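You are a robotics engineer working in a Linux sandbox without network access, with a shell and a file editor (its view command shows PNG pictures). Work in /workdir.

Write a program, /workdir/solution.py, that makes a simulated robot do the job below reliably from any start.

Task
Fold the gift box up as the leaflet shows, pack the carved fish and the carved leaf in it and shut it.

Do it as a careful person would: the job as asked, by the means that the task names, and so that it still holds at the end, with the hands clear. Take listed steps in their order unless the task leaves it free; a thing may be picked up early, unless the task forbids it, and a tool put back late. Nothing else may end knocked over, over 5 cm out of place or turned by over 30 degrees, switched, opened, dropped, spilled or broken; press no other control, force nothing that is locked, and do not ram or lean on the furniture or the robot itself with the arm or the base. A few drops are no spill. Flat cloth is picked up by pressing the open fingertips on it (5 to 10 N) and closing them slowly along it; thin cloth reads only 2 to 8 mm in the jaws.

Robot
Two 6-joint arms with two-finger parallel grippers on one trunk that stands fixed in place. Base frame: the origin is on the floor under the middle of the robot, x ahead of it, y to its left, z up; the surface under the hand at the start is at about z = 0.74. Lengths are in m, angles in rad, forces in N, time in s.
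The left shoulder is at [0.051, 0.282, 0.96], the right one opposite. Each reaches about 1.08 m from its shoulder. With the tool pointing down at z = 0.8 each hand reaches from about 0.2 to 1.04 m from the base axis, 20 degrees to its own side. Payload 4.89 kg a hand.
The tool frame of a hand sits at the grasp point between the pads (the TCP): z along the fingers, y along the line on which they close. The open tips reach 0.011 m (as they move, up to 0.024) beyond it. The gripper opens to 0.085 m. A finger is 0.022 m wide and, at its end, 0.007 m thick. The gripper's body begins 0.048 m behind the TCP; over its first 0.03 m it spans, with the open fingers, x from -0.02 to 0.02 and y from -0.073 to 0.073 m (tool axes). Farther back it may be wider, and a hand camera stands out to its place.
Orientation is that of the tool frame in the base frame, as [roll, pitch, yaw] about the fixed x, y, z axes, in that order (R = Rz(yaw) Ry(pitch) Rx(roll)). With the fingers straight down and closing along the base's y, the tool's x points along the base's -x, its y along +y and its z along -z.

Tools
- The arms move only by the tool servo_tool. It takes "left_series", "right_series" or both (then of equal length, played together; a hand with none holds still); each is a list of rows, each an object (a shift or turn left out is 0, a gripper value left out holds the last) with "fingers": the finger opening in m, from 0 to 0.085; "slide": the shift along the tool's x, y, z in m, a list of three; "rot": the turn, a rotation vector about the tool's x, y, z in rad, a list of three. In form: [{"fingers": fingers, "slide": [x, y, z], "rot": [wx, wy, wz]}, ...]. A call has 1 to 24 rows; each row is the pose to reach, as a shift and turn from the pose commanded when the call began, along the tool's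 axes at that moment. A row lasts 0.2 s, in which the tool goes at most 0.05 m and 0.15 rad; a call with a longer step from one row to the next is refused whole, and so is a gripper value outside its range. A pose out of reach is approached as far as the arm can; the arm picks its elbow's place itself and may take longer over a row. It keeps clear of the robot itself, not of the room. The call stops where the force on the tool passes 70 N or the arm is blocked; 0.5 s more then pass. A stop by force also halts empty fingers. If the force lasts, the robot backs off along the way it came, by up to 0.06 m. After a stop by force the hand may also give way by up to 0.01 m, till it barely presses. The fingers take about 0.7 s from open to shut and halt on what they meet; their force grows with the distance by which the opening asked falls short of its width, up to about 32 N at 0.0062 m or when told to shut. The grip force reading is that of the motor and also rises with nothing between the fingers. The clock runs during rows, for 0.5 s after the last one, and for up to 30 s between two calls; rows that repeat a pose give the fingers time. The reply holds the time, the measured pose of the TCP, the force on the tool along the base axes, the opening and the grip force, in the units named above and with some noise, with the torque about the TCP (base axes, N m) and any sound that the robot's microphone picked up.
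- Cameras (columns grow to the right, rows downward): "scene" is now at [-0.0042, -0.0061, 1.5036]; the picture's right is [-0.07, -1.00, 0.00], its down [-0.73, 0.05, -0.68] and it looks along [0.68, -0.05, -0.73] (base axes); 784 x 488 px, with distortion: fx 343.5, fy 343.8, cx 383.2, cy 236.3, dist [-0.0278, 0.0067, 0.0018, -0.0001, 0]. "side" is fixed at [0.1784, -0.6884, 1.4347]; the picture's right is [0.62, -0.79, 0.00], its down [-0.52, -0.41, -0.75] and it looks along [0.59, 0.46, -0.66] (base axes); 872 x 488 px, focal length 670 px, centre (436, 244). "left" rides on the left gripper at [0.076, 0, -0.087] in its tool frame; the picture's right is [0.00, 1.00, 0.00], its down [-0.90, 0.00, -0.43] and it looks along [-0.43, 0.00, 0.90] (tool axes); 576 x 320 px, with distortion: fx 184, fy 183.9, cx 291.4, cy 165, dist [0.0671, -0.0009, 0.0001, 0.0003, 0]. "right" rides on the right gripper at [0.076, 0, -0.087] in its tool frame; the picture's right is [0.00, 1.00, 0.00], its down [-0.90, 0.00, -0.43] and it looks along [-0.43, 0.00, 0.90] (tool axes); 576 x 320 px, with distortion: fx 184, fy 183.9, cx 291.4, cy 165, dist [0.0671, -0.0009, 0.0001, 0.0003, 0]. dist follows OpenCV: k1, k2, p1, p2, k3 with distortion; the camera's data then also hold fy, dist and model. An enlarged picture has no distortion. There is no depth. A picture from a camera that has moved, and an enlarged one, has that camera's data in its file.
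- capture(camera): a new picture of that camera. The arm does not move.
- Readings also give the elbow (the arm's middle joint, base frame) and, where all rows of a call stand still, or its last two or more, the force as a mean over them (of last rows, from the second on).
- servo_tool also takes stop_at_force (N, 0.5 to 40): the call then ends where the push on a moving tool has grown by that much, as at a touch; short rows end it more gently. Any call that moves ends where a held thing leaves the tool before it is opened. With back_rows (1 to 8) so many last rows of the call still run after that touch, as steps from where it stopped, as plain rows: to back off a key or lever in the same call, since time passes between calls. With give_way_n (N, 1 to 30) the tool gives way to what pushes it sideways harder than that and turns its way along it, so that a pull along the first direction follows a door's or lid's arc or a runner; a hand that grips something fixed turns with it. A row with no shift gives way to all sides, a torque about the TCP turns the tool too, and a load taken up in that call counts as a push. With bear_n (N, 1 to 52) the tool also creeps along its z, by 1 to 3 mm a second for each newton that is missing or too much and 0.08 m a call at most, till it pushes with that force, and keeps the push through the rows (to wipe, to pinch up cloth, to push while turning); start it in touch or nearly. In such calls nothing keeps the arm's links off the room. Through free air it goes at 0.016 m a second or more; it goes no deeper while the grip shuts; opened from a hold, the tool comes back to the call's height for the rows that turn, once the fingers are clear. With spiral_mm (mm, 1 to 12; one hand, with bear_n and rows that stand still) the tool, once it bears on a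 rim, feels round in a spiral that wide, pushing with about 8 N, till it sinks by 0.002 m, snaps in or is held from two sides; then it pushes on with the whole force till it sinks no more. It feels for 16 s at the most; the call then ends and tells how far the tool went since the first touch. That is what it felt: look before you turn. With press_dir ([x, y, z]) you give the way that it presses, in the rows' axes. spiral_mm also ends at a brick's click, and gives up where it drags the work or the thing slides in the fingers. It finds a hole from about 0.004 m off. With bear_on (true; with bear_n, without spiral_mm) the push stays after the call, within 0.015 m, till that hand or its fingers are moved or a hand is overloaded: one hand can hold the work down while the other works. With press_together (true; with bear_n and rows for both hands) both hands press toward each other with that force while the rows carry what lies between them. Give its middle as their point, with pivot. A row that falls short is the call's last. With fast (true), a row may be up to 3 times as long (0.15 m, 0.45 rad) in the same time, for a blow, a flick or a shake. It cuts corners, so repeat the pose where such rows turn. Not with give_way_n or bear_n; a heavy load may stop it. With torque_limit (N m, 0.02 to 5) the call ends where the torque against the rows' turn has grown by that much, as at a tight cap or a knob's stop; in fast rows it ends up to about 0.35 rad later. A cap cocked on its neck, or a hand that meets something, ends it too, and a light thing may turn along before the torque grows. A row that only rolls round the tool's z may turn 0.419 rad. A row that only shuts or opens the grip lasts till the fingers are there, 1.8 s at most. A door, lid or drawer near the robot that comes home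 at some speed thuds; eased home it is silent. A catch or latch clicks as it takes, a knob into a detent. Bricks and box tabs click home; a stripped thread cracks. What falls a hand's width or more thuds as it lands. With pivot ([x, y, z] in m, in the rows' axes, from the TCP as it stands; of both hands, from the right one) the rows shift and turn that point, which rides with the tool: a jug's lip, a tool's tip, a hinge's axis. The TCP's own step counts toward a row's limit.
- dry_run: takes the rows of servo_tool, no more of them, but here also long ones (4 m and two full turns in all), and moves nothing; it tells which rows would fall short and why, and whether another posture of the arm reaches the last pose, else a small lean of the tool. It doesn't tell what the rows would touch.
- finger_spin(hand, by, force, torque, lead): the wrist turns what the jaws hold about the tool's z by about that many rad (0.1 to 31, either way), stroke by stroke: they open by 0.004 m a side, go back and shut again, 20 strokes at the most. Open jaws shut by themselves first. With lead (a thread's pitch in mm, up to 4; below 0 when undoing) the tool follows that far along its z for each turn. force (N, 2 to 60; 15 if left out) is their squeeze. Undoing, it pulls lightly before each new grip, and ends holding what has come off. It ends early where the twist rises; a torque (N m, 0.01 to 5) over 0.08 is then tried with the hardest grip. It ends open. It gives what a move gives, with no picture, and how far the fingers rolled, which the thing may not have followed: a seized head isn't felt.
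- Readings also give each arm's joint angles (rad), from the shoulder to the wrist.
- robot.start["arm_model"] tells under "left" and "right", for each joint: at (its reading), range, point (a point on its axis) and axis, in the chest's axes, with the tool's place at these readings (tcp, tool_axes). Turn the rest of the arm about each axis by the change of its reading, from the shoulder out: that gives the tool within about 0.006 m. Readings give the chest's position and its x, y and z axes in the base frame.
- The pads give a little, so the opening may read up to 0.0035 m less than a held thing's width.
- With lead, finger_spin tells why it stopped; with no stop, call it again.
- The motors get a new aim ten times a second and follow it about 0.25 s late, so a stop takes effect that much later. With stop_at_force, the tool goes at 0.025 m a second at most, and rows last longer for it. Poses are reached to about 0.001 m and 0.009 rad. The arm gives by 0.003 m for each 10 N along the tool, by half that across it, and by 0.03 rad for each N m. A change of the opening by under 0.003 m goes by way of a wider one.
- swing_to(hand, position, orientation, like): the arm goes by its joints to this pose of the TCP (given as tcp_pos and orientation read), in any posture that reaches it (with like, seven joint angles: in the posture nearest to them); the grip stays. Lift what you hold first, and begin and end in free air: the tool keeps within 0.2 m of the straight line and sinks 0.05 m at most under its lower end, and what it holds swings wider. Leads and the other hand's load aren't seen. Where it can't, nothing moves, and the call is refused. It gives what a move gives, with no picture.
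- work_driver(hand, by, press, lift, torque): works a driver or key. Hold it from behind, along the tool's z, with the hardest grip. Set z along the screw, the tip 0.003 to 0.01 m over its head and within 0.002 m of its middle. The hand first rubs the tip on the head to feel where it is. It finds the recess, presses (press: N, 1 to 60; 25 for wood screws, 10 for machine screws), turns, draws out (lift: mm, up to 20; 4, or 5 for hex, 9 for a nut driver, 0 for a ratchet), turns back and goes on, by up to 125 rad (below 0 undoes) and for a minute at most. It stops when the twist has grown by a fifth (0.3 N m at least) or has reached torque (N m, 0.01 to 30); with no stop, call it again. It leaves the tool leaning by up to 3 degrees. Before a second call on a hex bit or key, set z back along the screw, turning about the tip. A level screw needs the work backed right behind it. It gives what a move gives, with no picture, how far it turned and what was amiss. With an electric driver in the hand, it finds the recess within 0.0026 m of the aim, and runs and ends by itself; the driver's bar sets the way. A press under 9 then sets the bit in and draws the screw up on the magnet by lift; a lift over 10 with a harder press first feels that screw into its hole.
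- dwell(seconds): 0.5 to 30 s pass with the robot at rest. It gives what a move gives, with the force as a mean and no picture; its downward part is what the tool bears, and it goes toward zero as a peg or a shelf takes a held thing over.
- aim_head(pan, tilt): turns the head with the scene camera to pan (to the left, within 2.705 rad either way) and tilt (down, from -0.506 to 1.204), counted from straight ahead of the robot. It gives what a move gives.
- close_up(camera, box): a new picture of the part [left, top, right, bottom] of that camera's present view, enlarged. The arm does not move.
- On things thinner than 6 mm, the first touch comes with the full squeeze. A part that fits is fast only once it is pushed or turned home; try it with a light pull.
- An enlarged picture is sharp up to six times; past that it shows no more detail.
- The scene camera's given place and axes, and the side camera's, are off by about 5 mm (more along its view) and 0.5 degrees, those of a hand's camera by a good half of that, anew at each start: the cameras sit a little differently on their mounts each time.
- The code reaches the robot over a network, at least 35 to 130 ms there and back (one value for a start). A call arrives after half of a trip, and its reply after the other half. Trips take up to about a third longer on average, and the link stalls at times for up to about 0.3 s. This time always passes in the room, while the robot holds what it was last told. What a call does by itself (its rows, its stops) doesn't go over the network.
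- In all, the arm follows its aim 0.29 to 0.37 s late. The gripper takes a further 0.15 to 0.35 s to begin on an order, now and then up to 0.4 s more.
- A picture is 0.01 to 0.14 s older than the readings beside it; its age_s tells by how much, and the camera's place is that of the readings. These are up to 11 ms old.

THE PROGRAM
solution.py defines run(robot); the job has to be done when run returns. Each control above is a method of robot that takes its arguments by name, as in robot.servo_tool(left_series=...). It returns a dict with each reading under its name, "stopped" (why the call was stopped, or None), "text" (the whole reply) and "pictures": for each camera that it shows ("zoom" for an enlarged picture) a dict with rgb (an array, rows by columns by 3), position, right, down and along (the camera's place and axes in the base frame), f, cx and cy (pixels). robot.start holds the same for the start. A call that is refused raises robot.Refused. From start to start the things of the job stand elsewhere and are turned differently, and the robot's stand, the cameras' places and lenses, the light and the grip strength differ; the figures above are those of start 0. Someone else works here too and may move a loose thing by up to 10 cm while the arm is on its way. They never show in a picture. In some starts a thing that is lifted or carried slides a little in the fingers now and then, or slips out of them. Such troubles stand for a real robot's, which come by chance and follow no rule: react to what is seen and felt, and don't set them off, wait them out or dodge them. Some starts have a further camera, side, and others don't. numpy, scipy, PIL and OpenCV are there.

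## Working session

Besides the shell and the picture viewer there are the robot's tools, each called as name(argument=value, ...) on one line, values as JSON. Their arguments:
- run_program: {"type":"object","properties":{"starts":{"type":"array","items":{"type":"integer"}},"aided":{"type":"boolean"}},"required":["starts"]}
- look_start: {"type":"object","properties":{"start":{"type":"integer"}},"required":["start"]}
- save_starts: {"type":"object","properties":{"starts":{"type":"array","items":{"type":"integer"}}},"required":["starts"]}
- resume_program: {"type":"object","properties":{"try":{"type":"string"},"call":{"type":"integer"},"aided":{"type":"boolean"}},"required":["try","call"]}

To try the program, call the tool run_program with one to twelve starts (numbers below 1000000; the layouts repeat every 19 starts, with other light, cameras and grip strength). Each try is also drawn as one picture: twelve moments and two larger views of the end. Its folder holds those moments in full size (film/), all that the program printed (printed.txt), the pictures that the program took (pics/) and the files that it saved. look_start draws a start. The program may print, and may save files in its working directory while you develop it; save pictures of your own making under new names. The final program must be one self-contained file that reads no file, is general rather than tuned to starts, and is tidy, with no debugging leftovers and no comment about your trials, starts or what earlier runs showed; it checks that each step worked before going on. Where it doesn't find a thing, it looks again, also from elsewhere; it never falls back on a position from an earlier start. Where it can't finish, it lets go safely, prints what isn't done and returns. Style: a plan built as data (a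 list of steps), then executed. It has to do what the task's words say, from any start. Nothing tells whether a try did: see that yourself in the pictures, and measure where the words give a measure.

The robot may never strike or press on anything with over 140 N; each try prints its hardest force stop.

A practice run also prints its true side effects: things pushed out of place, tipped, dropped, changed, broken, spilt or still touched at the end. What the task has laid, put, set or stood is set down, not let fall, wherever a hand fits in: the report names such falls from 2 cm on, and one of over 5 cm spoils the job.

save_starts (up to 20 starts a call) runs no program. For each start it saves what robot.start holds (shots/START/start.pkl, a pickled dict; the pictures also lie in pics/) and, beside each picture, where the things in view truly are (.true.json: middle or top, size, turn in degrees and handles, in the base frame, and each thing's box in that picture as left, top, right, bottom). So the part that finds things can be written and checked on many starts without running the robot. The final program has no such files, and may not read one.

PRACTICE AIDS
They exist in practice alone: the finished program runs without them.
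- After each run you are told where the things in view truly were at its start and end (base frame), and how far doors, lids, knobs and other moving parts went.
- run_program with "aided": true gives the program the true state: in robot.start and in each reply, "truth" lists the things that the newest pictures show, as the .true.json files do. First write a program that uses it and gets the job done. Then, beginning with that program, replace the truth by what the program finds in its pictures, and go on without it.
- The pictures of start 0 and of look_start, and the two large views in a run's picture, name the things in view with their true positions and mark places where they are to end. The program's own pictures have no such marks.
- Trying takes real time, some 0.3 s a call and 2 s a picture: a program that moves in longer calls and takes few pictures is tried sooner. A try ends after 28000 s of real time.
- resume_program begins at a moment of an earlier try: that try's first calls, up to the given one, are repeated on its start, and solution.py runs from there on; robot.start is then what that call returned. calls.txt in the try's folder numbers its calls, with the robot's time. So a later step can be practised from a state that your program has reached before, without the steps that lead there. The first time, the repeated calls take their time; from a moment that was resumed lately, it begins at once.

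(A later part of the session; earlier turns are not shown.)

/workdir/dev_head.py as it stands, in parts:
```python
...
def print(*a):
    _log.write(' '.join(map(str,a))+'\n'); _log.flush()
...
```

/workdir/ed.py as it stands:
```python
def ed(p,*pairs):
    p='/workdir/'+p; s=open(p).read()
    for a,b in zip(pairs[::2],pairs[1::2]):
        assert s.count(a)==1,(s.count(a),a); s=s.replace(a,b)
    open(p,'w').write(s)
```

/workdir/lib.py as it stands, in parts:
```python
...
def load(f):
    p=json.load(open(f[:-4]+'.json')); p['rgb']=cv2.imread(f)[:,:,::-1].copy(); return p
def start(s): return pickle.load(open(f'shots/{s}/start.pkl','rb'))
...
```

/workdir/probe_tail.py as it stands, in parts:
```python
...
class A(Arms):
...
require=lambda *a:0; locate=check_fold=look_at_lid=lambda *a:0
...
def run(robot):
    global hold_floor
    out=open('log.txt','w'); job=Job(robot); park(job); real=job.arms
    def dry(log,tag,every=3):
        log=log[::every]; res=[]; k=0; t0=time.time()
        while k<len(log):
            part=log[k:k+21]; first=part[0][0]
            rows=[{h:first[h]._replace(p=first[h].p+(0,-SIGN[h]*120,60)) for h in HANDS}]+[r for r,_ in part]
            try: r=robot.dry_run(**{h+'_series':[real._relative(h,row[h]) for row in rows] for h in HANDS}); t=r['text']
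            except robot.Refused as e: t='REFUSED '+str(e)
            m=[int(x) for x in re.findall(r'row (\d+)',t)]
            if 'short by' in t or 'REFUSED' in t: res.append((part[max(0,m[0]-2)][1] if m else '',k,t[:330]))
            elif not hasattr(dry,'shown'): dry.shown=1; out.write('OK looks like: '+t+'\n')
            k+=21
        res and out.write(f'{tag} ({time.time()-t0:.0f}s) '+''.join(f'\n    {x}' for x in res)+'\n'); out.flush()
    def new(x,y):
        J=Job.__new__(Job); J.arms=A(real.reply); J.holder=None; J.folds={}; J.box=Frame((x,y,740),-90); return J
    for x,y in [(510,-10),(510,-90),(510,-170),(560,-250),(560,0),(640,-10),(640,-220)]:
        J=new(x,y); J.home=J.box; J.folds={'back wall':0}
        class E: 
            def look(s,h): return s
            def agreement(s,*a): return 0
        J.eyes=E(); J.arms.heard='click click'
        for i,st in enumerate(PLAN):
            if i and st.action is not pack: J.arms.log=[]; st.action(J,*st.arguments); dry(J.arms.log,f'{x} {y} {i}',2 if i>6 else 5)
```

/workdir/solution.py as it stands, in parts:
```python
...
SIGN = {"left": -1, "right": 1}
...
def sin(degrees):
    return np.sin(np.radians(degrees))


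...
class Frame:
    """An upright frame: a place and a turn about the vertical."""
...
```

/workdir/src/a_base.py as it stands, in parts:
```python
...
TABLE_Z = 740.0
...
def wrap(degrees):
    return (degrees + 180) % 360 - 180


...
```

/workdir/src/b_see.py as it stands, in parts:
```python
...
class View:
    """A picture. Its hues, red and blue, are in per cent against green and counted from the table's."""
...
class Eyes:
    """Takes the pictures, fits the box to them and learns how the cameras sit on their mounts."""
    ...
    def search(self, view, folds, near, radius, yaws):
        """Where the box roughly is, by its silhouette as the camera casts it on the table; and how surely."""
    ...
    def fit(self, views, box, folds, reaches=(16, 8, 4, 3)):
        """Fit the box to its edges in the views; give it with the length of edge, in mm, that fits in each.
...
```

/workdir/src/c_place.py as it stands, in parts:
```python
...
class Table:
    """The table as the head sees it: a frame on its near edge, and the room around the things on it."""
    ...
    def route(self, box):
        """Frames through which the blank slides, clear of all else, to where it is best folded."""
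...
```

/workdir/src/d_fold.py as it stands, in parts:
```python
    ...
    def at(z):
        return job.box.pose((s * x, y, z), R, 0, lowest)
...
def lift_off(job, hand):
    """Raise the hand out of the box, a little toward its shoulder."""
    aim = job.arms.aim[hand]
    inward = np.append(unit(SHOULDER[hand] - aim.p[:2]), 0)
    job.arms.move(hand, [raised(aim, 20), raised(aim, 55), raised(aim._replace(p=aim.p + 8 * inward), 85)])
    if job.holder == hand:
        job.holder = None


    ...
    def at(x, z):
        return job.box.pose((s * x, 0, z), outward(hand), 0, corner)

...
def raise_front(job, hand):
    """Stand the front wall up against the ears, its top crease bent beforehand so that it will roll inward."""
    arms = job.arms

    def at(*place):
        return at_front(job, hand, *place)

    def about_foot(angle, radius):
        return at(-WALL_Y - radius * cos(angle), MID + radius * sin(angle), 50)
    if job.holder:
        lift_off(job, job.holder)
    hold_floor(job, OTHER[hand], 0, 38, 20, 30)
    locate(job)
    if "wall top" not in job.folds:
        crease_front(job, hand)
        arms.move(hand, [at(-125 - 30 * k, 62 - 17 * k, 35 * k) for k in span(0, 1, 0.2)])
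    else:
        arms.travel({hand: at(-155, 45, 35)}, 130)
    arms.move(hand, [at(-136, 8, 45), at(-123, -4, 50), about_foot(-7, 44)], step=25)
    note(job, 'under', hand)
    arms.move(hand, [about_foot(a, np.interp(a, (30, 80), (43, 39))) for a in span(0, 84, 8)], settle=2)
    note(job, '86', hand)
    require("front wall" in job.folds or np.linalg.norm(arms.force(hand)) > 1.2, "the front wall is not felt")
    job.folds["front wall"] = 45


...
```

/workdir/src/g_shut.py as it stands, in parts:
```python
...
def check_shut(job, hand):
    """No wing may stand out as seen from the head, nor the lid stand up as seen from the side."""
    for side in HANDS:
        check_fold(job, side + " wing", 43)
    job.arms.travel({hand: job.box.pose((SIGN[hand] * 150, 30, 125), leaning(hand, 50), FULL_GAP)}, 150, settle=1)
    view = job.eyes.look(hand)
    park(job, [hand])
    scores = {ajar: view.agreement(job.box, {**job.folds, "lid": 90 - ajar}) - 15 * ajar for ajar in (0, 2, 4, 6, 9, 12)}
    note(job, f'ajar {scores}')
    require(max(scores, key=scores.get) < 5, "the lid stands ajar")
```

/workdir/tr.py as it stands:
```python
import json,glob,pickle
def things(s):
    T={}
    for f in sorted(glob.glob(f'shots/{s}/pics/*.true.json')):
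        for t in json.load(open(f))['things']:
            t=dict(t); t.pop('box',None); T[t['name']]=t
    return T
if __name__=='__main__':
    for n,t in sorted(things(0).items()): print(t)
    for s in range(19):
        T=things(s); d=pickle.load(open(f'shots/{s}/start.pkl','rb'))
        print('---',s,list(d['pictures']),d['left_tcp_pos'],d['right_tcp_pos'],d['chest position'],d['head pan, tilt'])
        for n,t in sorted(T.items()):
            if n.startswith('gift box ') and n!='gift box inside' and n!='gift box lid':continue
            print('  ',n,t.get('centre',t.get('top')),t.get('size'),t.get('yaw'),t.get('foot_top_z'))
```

```bash
cd /workdir && ./L 1 . 250
```

```text
19:56:19
#### runs/047_start13
OK looks like: every row is in reach
510 -170 7 (2s) 
 ('crease_front:763', 21, "right hand would fall short: row 1, 2 (row 1: the arm would meet the robot's body; short by 0.014 m and 0.105 rad; another posture of the arm reaches the last pose)")
 ('raise_front:793', 42, "right hand would fall short: row 1, 2, 3, 4 (row 1: the arm would meet the robot's body; short by 0.045 m and 0.436 rad; another posture of the arm reaches the last pose)")
510 -170 8 (1s) 
 ('roll_front:810', 0, "right hand would fall short: row 1 (row 1: the arm would meet the robot's body; short by 0.017 m and 0.175 rad; another posture of the arm reaches the last pose)")
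560 -250 7 (2s) 
 ('raise_front:791', 21, "right hand would fall short: row 20 (row 20: the arm would meet the robot's body; short by 0.007 m and 0.035 rad; another posture of the arm reaches the last pose)")
 ('raise_front:793', 42, "right hand would fall short: row 1, 2 (row 1: the arm would meet the robot's body; short by 0.025 m and 0.297 rad; another posture of the arm reaches the last pose)")
640 -220 7 (2s) 
 ('hold_floor:680', 0, 'left hand would fall short: row 6, 7, 8 (row 6: joint 3 at its end (1 is at the shoulder); short by 0.005 m and 0.017 rad; no clear posture reaches the last pose from here; it does with the tool turned by [-0.122, -0.175, 0.14
640 -220 9 (1s) 
 ('lift_off:696', 0, 'left hand would fall short: row 15 (row 15: joint 3 at its end (1 is at the shoulder); short by 0.037 m and 0.0 rad; no clear posture reaches the last pose from here; it does with the tool turned by [-0.122, -0.175, 0.14] rad ab
640 -220 19 (2s) 
 ('tuck_flap:1327', 0, 'right hand would fall short: row 11 (row 11: the arm would meet the other arm; short by 0.009 m and 0.0 rad; another posture of the arm reaches the last pose)')
```

```bash
cd /workdir; cat > t10.py <<'E'
from lib import *
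for s in range(19):
    st=start(s); e=Eyes(None); f=sorted(sum([glob.glob(f'runs/03[3-8]_start{k}/pics/002_scene.png') for k in range(s,1100,19)],[]))
    v=View(e,'scene',load(f[-1]) if f else st['pictures']['scene'])
    box=e.fit([v],e.search(v,{},np.array([720,-100,TABLE_Z]),500,range(0,360,5))[1],{},(6,3,2))[0]
    r=Table(v,box).route(box); print(s,len(f),r[-1].origin[:2].round(),round(wrap(r[-1].yaw)),end=' | ')
E
python3 t10.py
```

```text
0 3 [ 563. -100.] -90 | 1 3 [ 626. -111.] -91 | 2 2 [ 620. -190.] -90 | 3 2 [ 580. -220.] -90 | 4 2 [ 520. -150.] -90 | 5 2 [ 619. -121.] -90 | 6 4 [ 607. -191.] -90 | 7 2 [520. -30.] -90 | 8 1 [ 624. -130.] -90 | 9 1 [ 628. -100.] -90 | 10 1 [572. -50.] -90 | 11 2 [ 572. -240.] -90 | 12 2 [628. -30.] -90 | 13 3 [ 521. -161.] -96 | 14 1 [578. -71.] -91 | 15 1 [ 620. -109.] -90 | 16 1 [ 621. -161.] -90 | 17 1 [516. -30.] -90 | 18 1 [620. -31.] -91 | 
```

```bash
cd /workdir && grep -B1 "out of reach" runs/036_start22/log.txt | cut -c1-200 | head -4; python3 - <<'E'
from ed import ed
ed('src/d_fold.py','aim.p + 8 * inward','aim.p + 25 * inward',
'MID + radius * sin(angle), 50)','MID + radius * sin(angle), np.interp(angle, (0, 40), (46, 50)))',
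'[at(-136, 8, 45), at(-123, -4, 50), about_foot','[at(-136, 8, 40), at(-123, -4, 44), about_foot')
ed('src/g_shut.py','''    require(max(scores, key=scores.get) < 5, "the lid stands ajar")
''','''    require(max(scores, key=scores.get) < 5, "the lid stands ajar")
    require(view.agreement(job.box, {**job.folds, "flap": 40}) < scores[0] + 100, "the flap stands out")
''','''"""No wing may stand out as seen from the head, nor the lid stand up as seen from the side."""''','''"""No wing may stand out as seen from the head, nor the lid or its flap as seen from the side."""')
ed('probe_tail.py','[(510,-10),(510,-90),(510,-170),(560,-250),(560,0),(640,-10),(640,-220)]','[(510,-170,-97),(508,-160,-88),(560,-252,-90),(592,-252,-90),(600,-232,-90),(636,-202,-90),(636,-202,-85)]',
'for x,y in [','for x,y,yaw in [','J=new(x,y); J.home','J=new(x,y); J.box=Frame((x,y,740),yaw); J.home',"first[h].p+(0,-SIGN[h]*120,60)","first[h].p+(25,-SIGN[h]*50,0)","f'{x} {y} {i}',2","f'{x} {y} {yaw} {i}',2")
E
cat src/*.py probe_tail.py > solution.py
```

```text
[197 361s] packed? [-794.8  371.5   19. ] [-729.8  479.7   19. ]: fish[36. -2. 12.] leaf[-275.   56.   18.] box[0.9 1.3 1. ] 0.2/0 BW36 RW43
   >> 198 ['left hand out of reach, approached as far as the arm can: row 2 (row 2: joint 3 at its end (1 is at the shoulder); short by 0.016 m and 0.0 rad)']
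FAILED pack the fish StepFailed('a pose is out of reach') pick(job, hand, name, frame)
[198 363s] failed: l tip[-737.5  395.9   96. ] F[ 1.  -0.7  0.2] g57.3 r tip[ 202.  -100.7  249.6] F[-0.5 -0.3 -0.3] g84.7 fish[36. -2. 12.] leaf[-275.   56.   18.] box[0.9 1.3 1. ] 0.2/0 BW36 RW43  File "<stdin>", line 8
    ''','''"""No wing may stand out as seen from the head, nor the lid stand up as seen from the side."""''','''"""No wing may stand out as seen from the head, nor the lid or its flap as seen from the side."""')
                                                                                                             ^
SyntaxError: unterminated triple-quoted string literal (detected at line 10)
```

run_program(starts=[13], aided=true)

```text
start 13: the program ran to its end; ended at 15 s after 183 calls; force stops 0; side effects: none; picture: runs/048_start13/film.png
truly, at the start (base frame, m): gift box middle [0.581, -0.143, 0.741], turned -110.0 degrees; carved fish middle [0.552, 0.091, 0.758], turned -51.0 degrees; gift box inside top [0.582, -0.144, 0.743], turned -110.0 degrees; carved leaf middle [0.617, 0.145, 0.758], turned -51.0 degrees; gift box right lid wing middle [0.712, -0.297, 0.741], turned to 0.0 degrees (shut 90.0, open 0.0); gift box right back ear middle [0.626, -0.276, 0.741], turned to 0.0 degrees (shut 90.0, open 0.0); gift box lid middle [0.743, -0.203, 0.741], turned to -0.0 degrees (shut 90.0, open 0.0); gift box back wall middle [0.664, -0.174, 0.741], turned to -0.0 degrees (shut 90.0, open 0.0); gift box lid flap middle [0.818, -0.23, 0.741], turned to 0.0 degrees (shut 90.0, open 0.0); gift box right side middle [0.543, -0.246, 0.741], turned to 0.0 degrees (shut 90.0, open 0.0); gift box left lid wing middle [0.78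, -0.111, 0.741], turned to 0.0 degrees (shut 90.0, open 0.0); orange t-shirt middle [0.791, 0.327, 0.783], its own corners (two of the hem, then the upper outer ends) [[0.8, 0.233, 0.744], [0.774, 0.337, 0.742], [0.919, 0.247, 0.752], [0.725, 0.263, 0.741]], the middle of its top edge [0.824, 0.437, 0.744], 12% lying open; box leaflet middle [0.886, -0.507, 0.873], turned -77.0 degrees; gift box left back ear middle [0.701, -0.072, 0.741], turned to 0.0 degrees (shut 90.0, open 0.0); duster middle [0.586, 0.349, 0.758], its own corners [[0.647, 0.412, 0.741], [0.688, 0.293, 0.753], [0.46, 0.288, 0.741], [0.544, 0.456, 0.741]], 34% lying open; gift box right front ear middle [0.457, -0.214, 0.741], turned to -0.0 degrees (shut 90.0, open 0.0)
truly, at the end (base frame, m): gift box middle [0.581, -0.143, 0.741], turned -110.0 degrees; carved fish middle [0.552, 0.091, 0.758], turned -51.0 degrees; gift box inside top [0.582, -0.144, 0.743], turned -110.0 degrees; carved leaf middle [0.617, 0.145, 0.758], turned -51.0 degrees; duster middle [0.586, 0.349, 0.758], its own corners [[0.647, 0.412, 0.741], [0.688, 0.293, 0.753], [0.46, 0.288, 0.741], [0.544, 0.456, 0.741]], 34% lying open; gift box right side middle [0.543, -0.246, 0.741], turned to 0.0 degrees (shut 90.0, open 0.0); gift box right front ear middle [0.457, -0.214, 0.741], turned to -0.0 degrees (shut 90.0, open 0.0); gift box right back ear middle [0.626, -0.276, 0.741], turned to 0.0 degrees (shut 90.0, open 0.0); gift box right lid wing middle [0.712, -0.297, 0.741], turned to 0.0 degrees (shut 90.0, open 0.0); orange t-shirt middle [0.791, 0.327, 0.783], its own corners (two of the hem, then the upper outer ends) [[0.8, 0.233, 0.744], [0.774, 0.337, 0.742], [0.919, 0.247, 0.752], [0.725, 0.263, 0.741]],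 the middle of its top edge [0.824, 0.437, 0.744], 12% lying open; gift box front wall middle [0.497, -0.112, 0.741], turned to -0.0 degrees (shut 90.0, open 0.0); gift box back wall middle [0.664, -0.174, 0.741], turned to -0.0 degrees (shut 90.0, open 0.0); gift box wall top middle [0.473, -0.103, 0.741], turned to -0.0 degrees (shut 90.0, open 0.0); order board middle [0.585, 0.118, 0.744], turned -51.0 degrees; gift box inner wall middle [0.449, -0.094, 0.741], turned to -0.0 degrees (shut 90.0, open 0.0); gift box lid middle [0.743, -0.203, 0.741], turned to -0.0 degrees (shut 90.0, open 0.0)
truly, parts that move: gift box right lid wing turns from 90 (shut) to 0 (open) degrees: 0 at the start, 0 to 0 on the way, 0 at the end; gift box right back ear turns from 90 (shut) to 0 (open) degrees: 0 at the start, 0 to 0 on the way, 0 at the end; gift box lid turns from 90 (shut) to 0 (open) degrees: -0 at the start, -0 to -0 on the way, -0 at the end; gift box back wall turns from 90 (shut) to 0 (open) degrees: -0 at the start, -0 to -0 on the way, -0 at the end; gift box lid flap turns from 90 (shut) to 0 (open) degrees: 0 at the start, 0 to 0 on the way, 0 at the end; gift box right side turns from 90 (shut) to 0 (open) degrees: 0 at the start, 0 to 0 on the way, 0 at the end; gift box left lid wing turns from 90 (shut) to 0 (open) degrees: 0 at the start, 0 to 0 on the way, 0 at the end; gift box left back ear turns from 90 (shut) to 0 (open) degrees: 0 at the start, 0 to 0 on the way, 0 at the end
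```

```bash
cd /workdir && ./L 1 . 175
```

```text
20:07:13
#### runs/048_start13
OK looks like: every row is in reach
510 -170 7 (2s) 
 ('crease_front:763', 21, "right hand would fall short: row 1, 2 (row 1: the arm would meet the robot's body; short by 0.014 m and 0.105 rad; another posture of the arm reache
 ('raise_front:793', 42, "right hand would fall short: row 1, 2, 3, 4 (row 1: the arm would meet the robot's body; short by 0.045 m and 0.436 rad; another posture of the arm r
510 -170 8 (1s) 
 ('roll_front:810', 0, "right hand would fall short: row 1 (row 1: the arm would meet the robot's body; short by 0.017 m and 0.175 rad; another posture of the arm reaches the 
560 -250 7 (2s) 
 ('raise_front:791', 21, "right hand would fall short: row 20 (row 20: the arm would meet the robot's body; short by 0.007 m and 0.035 rad; another posture of the arm reaches 
 ('raise_front:793', 42, "right hand would fall short: row 1, 2 (row 1: the arm would meet the robot's body; short by 0.025 m and 0.297 rad; another posture of the arm reaches
640 -220 7 (1s) 
 ('hold_floor:680', 0, 'left hand would fall short: row 6, 7, 8 (row 6: joint 3 at its end (1 is at the shoulder); short by 0.005 m and 0.017 rad; no clear posture reaches the
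640 -220 9 (0s) 
 ('lift_off:696', 0, 'left hand would fall short: row 15 (row 15: joint 3 at its end (1 is at the shoulder); short by 0.037 m and 0.0 rad; no clear posture reaches the last po
640 -220 19 (2s) 
 ('tuck_flap:1327', 0, 'right hand would fall short: row 11 (row 11: the arm would meet the other arm; short by 0.009 m and 0.0 rad; another posture of the arm reaches the las
```

```bash
cd /workdir && ls && wc -l src/*.py && cat src/a_base.py
```

```text
L
S
arm2.py
bak
build.py
col.py
dev_head.py
dev_tail.py
devlib.py
e1.py
e2.py
e_lid_flatten.bak
ed.py
faults.py
geo0.py
kin.py
lib.py
margins.py
mont.py
pics
probe_tail.py
r1.py
reach.py
rect.py
routes.pkl
runs
shots
sim.py
solution.py
src
start0
t1.py
t10.py
t2.py
t3.py
t4.py
t5.py
t6.py
t7.py
t8.py
t9.py
tr.py
  211 src/a_base.py
  242 src/b_see.py
  184 src/c_place.py
  211 src/d_fold.py
  132 src/e_lid.py
  228 src/f_pack.py
  146 src/g_shut.py
   76 src/z_main.py
 1430 total
"""Fold the gift box as its leaflet shows, pack the carved fish and leaf, and shut it.

Lengths are in mm and angles in degrees; they are converted where the robot is called.
The box frame has its origin on the table under the middle of the box's floor, with x
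toward its right side, y toward its lid and z up.
"""
import re
from collections import Counter, namedtuple
from contextlib import suppress
from itertools import takewhile

import cv2
import numpy as np
from scipy import ndimage, optimize, stats
from scipy.spatial.transform import Rotation

EX, EY, EZ = np.eye(3)
HANDS = ("left", "right")
SIGN = {"left": -1, "right": 1}
OTHER = {"left": "right", "right": "left"}

TABLE_Z = 740.0
PAD_HALF = 11.0         # half the width of a fingertip
PAD_THICK = 7.0
FULL_GAP = 85.0

Pose = namedtuple("Pose", "p R gap")


class StepFailed(Exception):
    """A step did not have the result that it should have."""


def require(condition, trouble):
    if not condition:
        raise StepFailed(trouble)


# ---------------------------------------------------------------- geometry

def unit(v):
    return np.asarray(v, float) / np.linalg.norm(v)


def turn(axis, degrees):
    return Rotation.from_rotvec(unit(axis) * np.radians(degrees)).as_matrix()


def sin(degrees):
    return np.sin(np.radians(degrees))


def cos(degrees):
    return np.cos(np.radians(degrees))


def wrap(degrees):
    return (degrees + 180) % 360 - 180


def span(first, last, step):
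    """Evenly spaced values from first to last, at most step apart."""
    return np.linspace(first, last, int(np.ceil(abs(last - first) / step)) + 1)


def pointing_down(heading):
    """Tool axes with the fingers straight down and the hand camera toward heading."""
    return turn(EZ, heading) @ np.diag([1.0, -1.0, -1.0])


def tip_reach(gap):
    """How far the fingertips stand beyond the TCP; they swing on links as they open."""
    return np.sqrt(57.5 ** 2 - (gap / 2 - 5.7) ** 2) - 33.1


def tip_pose(point, R, gap=0.0, corner=(0.0, 0.0)):
    """The pose that puts a point of the fingertips' end plane (tool x, y) at point."""
    return Pose(np.asarray(point, float) - R @ [corner[0], corner[1], tip_reach(gap)], R, gap)


def raised(pose, by):
    return pose._replace(p=pose.p + by * EZ)


class Frame:
    """An upright frame: a place and a turn about the vertical."""

    def __init__(self, origin, yaw):
        self.origin, self.yaw, self.R = np.array(origin, float), float(yaw), turn(EZ, yaw)

    def world(self, points):
        return self.origin + np.asarray(points, float) @ self.R.T

    def local(self, points):
        return (np.asarray(points, float) - self.origin) @ self.R

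    def shifted(self, by):
        return Frame(self.world(by), self.yaw)

    def pose(self, point, R, gap=0.0, corner=(0.0, 0.0)):
        return tip_pose(self.world(point), self.R @ R, gap, corner)


# ---------------------------------------------------------------- arms

class Arms:
    """Plays absolute poses through servo_tool and keeps the newest readings."""

    def __init__(self, robot):
        self.robot = robot
        self.reply = robot.start
        self.heard = ""
        self.aim = {hand: self.measured(hand) for hand in HANDS}

    def measured(self, hand):
        R = Rotation.from_euler("xyz", self.reply[hand + "_orientation"]).as_matrix()
        return Pose(1000 * np.array(self.reply[hand + "_tcp_pos"]), R, min(self.gap(hand), FULL_GAP))

    def gap(self, hand):
        return 1000 * self.reply[hand + "_finger_gap"]

    def tip(self, hand, corner=(0.0, 0.0)):
        pose = self.measured(hand)
        return pose.p + pose.R @ [corner[0], corner[1], tip_reach(pose.gap)]

    def force(self, hand):
        return np.array(self.reply.get(hand + "_mean force", self.reply[hand + "_wrist_force"]))

    def move(self, hand, poses, **options):
        self.move_both({hand: poses}, **options)

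    def move_both(self, paths, step=40.0, settle=0, carrying=False):
        """Go through the poses, at most step mm a row, then stand still for settle rows."""
        rows = self._rows(paths, step)
        rows += rows[-1:] * settle
        while rows:
            count = int(np.ceil(len(rows) / np.ceil(len(rows) / 24)))
            stop = self._play(rows[:count])
            if not stop:
                rows = rows[count:]
            elif "left the tool" in stop and not carrying:      # card sliding out of a loose pinch
                done = min(int(re.search(r"row (\d+)", stop).group(1)), len(rows) - 1)
                rows = self._rows({hand: [row[hand] for row in rows[done:]] for hand in paths}, step)
            else:
                raise StepFailed("a move ended early: " + stop)

    def feel(self, hand, poses, newtons, step=3.0):
        """Go slowly through the poses; tell whether the hand was stopped on the way."""
        return bool(self._play(self._rows({hand: poses}, step), stop_at_force=newtons))

    def _play(self, rows, **options):
        series = {hand + "_series": [self._relative(hand, row[hand]) for row in rows] for hand in rows[0]}
        self.reply = self.robot.servo_tool(**series, **options)
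        self.aim.update(rows[-1])
        self.heard += self.reply["text"]
        fell_short = "out of reach" in self.reply["text"]
        if self.reply["stopped"] or fell_short:
            for hand in HANDS:
                self.take_aim(hand)
        require(not fell_short, "a pose is out of reach")
        return self.reply["stopped"]

    def take_aim(self, hand):
        """The robot has changed its commanded pose by itself; go on from where the hand is."""
        self.aim[hand] = self.measured(hand)._replace(gap=self.aim[hand].gap)

    def press(self, hand, direction, newtons, reach=12.0):
        """Creep along direction until the hand pushes that hard; give the way that it went."""
        gone = 0.0
        for _ in range(12):
            lacking = newtons + self.force(hand) @ direction
            if abs(lacking) < 0.15 * newtons:
                return gone
            step = min(lacking / 2.8, 3.0)
            gone += step
            if gone > reach:
                break
            self.move(hand, [self.aim[hand]._replace(p=self.aim[hand].p + step * direction)], settle=2)
        raise StepFailed(f"the {hand} hand did not feel what it should press on")

    def set_gap(self, hand, gap, settle=0):
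        self.move(hand, [self.aim[hand]._replace(gap=gap)], settle=settle)

    def travel(self, goals, height, **options):
        """Take the hands up until their tips are that high over the table, across, and down to their goals."""
        def lifted(pose):
            return raised(pose, max(0, TABLE_Z + height - pose.p[2] - pose.R[2, 2] * tip_reach(pose.gap)))
        self.move_both({hand: [lifted(self.aim[hand]), lifted(goal), goal] for hand, goal in goals.items()}, **options)

    def _rows(self, paths, step):
        rows, last = [], {hand: self.aim[hand] for hand in paths}
        for i in range(max(map(len, paths.values()))):
            goal = {hand: path[min(i, len(path) - 1)] for hand, path in paths.items()}
            shift = {hand: goal[hand].p - last[hand].p for hand in paths}
            spin = {hand: Rotation.from_matrix(goal[hand].R @ last[hand].R.T).as_rotvec() for hand in paths}
            count = max(1, *(int(np.ceil(max(np.linalg.norm(shift[hand]) / step,
                                             np.linalg.norm(spin[hand]) / 0.145))) for hand in paths))
            for part in np.arange(1, count + 1) / count:
                rows.append({hand: Pose(last[hand].p + part * shift[hand],
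                                        Rotation.from_rotvec(part * spin[hand]).as_matrix() @ last[hand].R,
                                        goal[hand].gap) for hand in paths})
            last = goal
        return rows

    def _relative(self, hand, pose):
        aim = self.aim[hand]
        return {"slide": ((pose.p - aim.p) @ aim.R / 1000).tolist(),
                "rot": Rotation.from_matrix(aim.R.T @ pose.R).as_rotvec().tolist(),
                "fingers": float(np.clip(pose.gap, 0, FULL_GAP)) / 1000}
```

```bash
cd /workdir && cat src/d_fold.py
```

```text
# ---------------------------------------------------------------- the tray

def locate(job):
    """Find the box anew, where it was or else farther off, from the head or else from a hand; give the view."""
    eyes, folds = job.eyes, job.folds
    for camera in ("scene", "scene", "left", "right", "scene"):
        view = eyes.close_up(surroundings(job.box)) if camera == "scene" else eyes.look(camera)
        box, (length,) = eyes.fit([view], job.box, folds, (10, 5, 3))
        elsewhere = eyes.search(view, folds, job.box.origin, 420, job.box.yaw + np.arange(-48, 49, 4))[1]
        elsewhere, (other_length,) = eyes.fit([view], elsewhere, folds)
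        note(job, f'locate {length} {other_length} {job.box.local(elsewhere.origin)[:2]}', box=box)
        if other_length > 1.2 * length + 50:
            box, length = elsewhere, other_length
        if length >= 150:
            shift, job.box = np.linalg.norm(box.origin - job.box.origin), box
            if shift < 20:
                return view
    raise StepFailed("the box is not seen")


def check_fold(job, crease, unfolded):
    """See that the box looks as job.folds has it, and not as it would with this crease at the other angle."""
    view = locate(job)
    folded, failed = (view.agreement(job.box, folds) for folds in (job.folds, {**job.folds, crease: unfolded}))
    note(job, f'check {crease} {folded} {folded - failed}')
    if failed > folded + 40:
        job.folds[crease] = unfolded
        raise StepFailed(f"the {crease} is not folded")


def hold_floor(job, hand, x=40.0, y=0.0, lean=25.0, back=0.0):
    """Take over pressing the box's floor on the table, with shut fingers that lean out of the other hand's way."""
    arms, s = job.arms, SIGN[hand]
    R = turn(EX, -back) @ turn(EY, lean * s) @ outward(hand)
    lowest = -np.sign(R[2, :2].round(3)) * (PAD_HALF, PAD_THICK)

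    def at(z):
        return job.box.pose((s * x, y, z), R, 0, lowest)
    if job.holder == hand:
        return
    if not job.holder:
        locate(job)
    arms.travel({hand: at(8)}, 70)
    arms.move(hand, [at(-14)], step=5, settle=2)
    require(arms.tip(hand, lowest)[2] < TABLE_Z + 8, "something lies on the floor of the box")
    arms.press(hand, -EZ, 34)
    aim = arms.aim[hand]
    arms.move(hand, [aim._replace(p=aim.p + arms.force(hand) * (1, 1, 0) / 2.9)], settle=2)     # no sideways push
    note(job, 'hold', hand, lowest)
    if job.holder:
        lift_off(job, job.holder)
    job.holder = hand


def lift_off(job, hand):
    """Raise the hand out of the box, a little toward its shoulder."""
    aim = job.arms.aim[hand]
    inward = np.append(unit(SHOULDER[hand] - aim.p[:2]), 0)
    job.arms.move(hand, [raised(aim, 20), raised(aim, 55), raised(aim._replace(p=aim.p + 8 * inward), 85)])
    if job.holder == hand:
        job.holder = None


def raise_side(job, hand):
    """Lift the side by pushing on its edge, and bend it far over so that it springs back to upright."""
    arms, s = job.arms, SIGN[hand]
    corner = (-PAD_HALF, 0)

    def at(x, z):
        return job.box.pose((s * x, 0, z), outward(hand), 0, corner)

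    def arc(radius, angle):
        return at(SIDE_X + radius * cos(angle) + MID * sin(angle), MID + radius * sin(angle) - MID * cos(angle))
    hold_floor(job, OTHER[hand])
    arms.travel({hand: at(139, 6)}, 70)
    arms.move(hand, [at(138, -1), at(124, -1.5)], step=3.5, settle=2)
    note(job, 'edge', hand, corner)
    require(s * arms.force(hand) @ job.box.R[:, 0] > 8, "the edge of the side is not felt")
    arms.move(hand, [arc(37.5, a) for a in span(0, 60, 6)], settle=2)
    arms.move(hand, [arc(np.interp(a, (60, 100, 135), (37.5, 39, 42)), a) for a in span(68, 138, 8)], settle=2)
    arms.move(hand, [arc(42, a) for a in span(144, 176, 6)], settle=2)
    note(job, 'flat', hand, corner)
    arms.move(hand, [arc(42, 140), arc(44, 115), at(75, 50), at(80, 70)], step=12)
    job.folds.update({hand + " side": 85, hand + " front ear": -38, hand + " back ear": -38})
    check_fold(job, hand + " side", 0)


def fold_ear(job, hand, end):
    """Sweep the ear in with one finger while the other backs the side, and pinch its crease."""
    arms, s = job.arms, SIGN[hand]
    way, pinch = (1, 0) if end == "back" else (-1, 17)

    def at(x, y, z=18, gap=36):
        return job.box.pose((s * x, way * y, z), pointing_down(-90), gap)
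    hold_floor(job, OTHER[hand])
    arms.travel({hand: at(164, 98)}, 70)
    arms.move(hand, [at(84, 98), at(74, 85), at(74, 66), at(72.5, 58), at(72.5, 42)], step=12, settle=2)
    arms.move(hand, [at(75, 42, gap=22)] * 2 + [at(79, 42, gap=pinch)] * 2 + [at(81, 42, gap=pinch)], settle=2)
    note(job, 'pinched', hand)
    pinched = arms.gap(hand)
    arms.move(hand, [at(80, 42, gap=21)] * 3 + [at(76, 42, gap=26)] * 2 + [at(72.5, 42)] * 2)
    arms.move(hand, [at(72.5, 58), at(74, 80), at(74, 85, 70)], step=20)
    require(pinched > 1.5 * CARD, "the ear is not in the jaws")
    job.folds[f"{hand} {end} ear"] = 88
    check_fold(job, f"{hand} {end} ear", -38)


def at_front(job, hand, y, z, lean, gap=FULL_GAP, depth=0.0):
    """The jaws astride the front wall; (y, z) is on the outer pad, depth from its tip."""
    s, R = SIGN[hand], turn(EX, lean) @ outward(hand)
    return job.box.pose((s * 15, y, z) + depth * R[:, 2], R, gap, (0, s * gap / 2))


def crease_front(job, hand):
    """Get a finger under the flaps beyond the table's edge and bend them at the top of the wall."""
    arms = job.arms

    def under_end(angle, lean, radius=93):
        return at_front(job, hand, -WALL_Y - radius * cos(angle), radius * sin(angle), lean, 48, 15)

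    def about_top(angle, radius, depth):
        y, z = -111 - radius * cos(angle) - MID * sin(angle), 7 + radius * sin(angle) - MID * cos(angle)
        return at_front(job, hand, y, z, 0, 48, depth)
    start = under_end(0, 30, 105)
    arms.travel({hand: start}, 100)
    arms.move(hand, [under_end(a, 30) for a in span(0, 20, 5)] + [under_end(20, k) for k in span(24, 0, 8)], step=9, settle=2)
    note(job, '20', hand)
    arms.move(hand, [about_top(a, 49, 15) for a in span(36, 88, 8)], settle=2)
    arms.move(hand, [about_top(a, 34, 0) for a in span(96, 136, 9)], settle=2)
    note(job, '130', hand)
    require(np.linalg.norm(arms.force(hand)) > 1.5, "the inner wall is not felt")
    arms.move(hand, [at_front(job, hand, y, z, 0, 48) for y, z in ((-112, 42), (-125, 62))], step=20)
    job.folds["wall top"] = 57


def raise_front(job, hand):
    """Stand the front wall up against the ears, its top crease bent beforehand so that it will roll inward."""
    arms = job.arms

    def at(*place):
        return at_front(job, hand, *place)

    def about_foot(angle, radius):
        return at(-WALL_Y - radius * cos(angle), MID + radius * sin(angle), 50)
    if job.holder:
        lift_off(job, job.holder)
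    hold_floor(job, OTHER[hand], 0, 38, 20, 30)
    locate(job)
    if "wall top" not in job.folds:
        crease_front(job, hand)
        arms.move(hand, [at(-125 - 30 * k, 62 - 17 * k, 35 * k) for k in span(0, 1, 0.2)])
    else:
        arms.travel({hand: at(-155, 45, 35)}, 130)
    arms.move(hand, [at(-136, 8, 45), at(-123, -4, 50), about_foot(-7, 44)], step=25)
    note(job, 'under', hand)
    arms.move(hand, [about_foot(a, np.interp(a, (30, 80), (43, 39))) for a in span(0, 84, 8)], settle=2)
    note(job, '86', hand)
    require("front wall" in job.folds or np.linalg.norm(arms.force(hand)) > 1.2, "the front wall is not felt")
    job.folds["front wall"] = 45


def pinch_front(job, hand, lean):
    """The jaws shut on the doubled wall. Leaning inward they also pull, so that the inner tip presses the harder."""
    return at_front(job, hand, -68 + min(lean, 0), 9, lean, max(job.arms.gap(hand) - 6, 10))._replace(gap=0)


def roll_front(job, hand):
    """Close the jaws on the raised flaps, so that the inner wall rolls over the ears and down."""
    arms = job.arms

    def at(*place):
        return at_front(job, hand, *place)
    arms.move(hand, [at(-70, 39, 50, gap) for gap in span(80, 42, 5.5)], settle=1)
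    down = [at(-69, z, 0, gap) for z, gap in ((32, 42), (26, 38), (20, 34), (15, 30), (11, 26), (9, 26))]
    arms.move(hand, [at(-70, 39, lean, 42) for lean in span(43, 0, 8)] + down, step=4, settle=2)
    note(job, 'down', hand)
    arms.move(hand, [pinch_front(job, hand, 0)], settle=3)
    note(job, f'pinched {arms.reply[hand + "_finger_force"]}', hand)
    require(arms.gap(hand) > 2.5 * CARD, "the inner wall is not in the jaws")


def lock_tabs(job, hand):
    """Rock the pinched wall until its tabs have slid over their slots, and press it down until both click."""
    arms, s = job.arms, SIGN[hand]

    def on_top(z):
        return job.box.pose((s * 30, -63, z), turn(EY, 15 * s) @ outward(hand), 0, (PAD_HALF, 0))

    def clicked():
        return arms.heard.count("click") >= 2
    for _ in range(16):
        for lean in (14, -5):
            arms.move(hand, [pinch_front(job, hand, lean)], settle=1)
            note(job, f'lean {lean}', hand)
        if not clicked() and arms.gap(hand) > 10.7:
            continue
        arms.move(hand, [pinch_front(job, hand, 0)], settle=1)
        arms.set_gap(hand, 26, settle=3)
        arms.travel({hand: on_top(55)}, 85, settle=1)
        arms.move(hand, [on_top(38)], step=5, settle=2)
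        note(job, 'seated', hand, (PAD_HALF, 0))
        if clicked():
            break
        arms.travel({hand: at_front(job, hand, -72, 9, 0, 34)}, 85)
        arms.move(hand, [at_front(job, hand, -68, 9, 0, 10)._replace(gap=0)], settle=3)
    require(clicked(), "the tabs do not click into their slots")
    lift_off(job, job.holder)
    lift_off(job, hand)
    job.folds = {name: 90 for name in PANELS if name.endswith(("side", "ear")) or name in creases("inner wall")}
```

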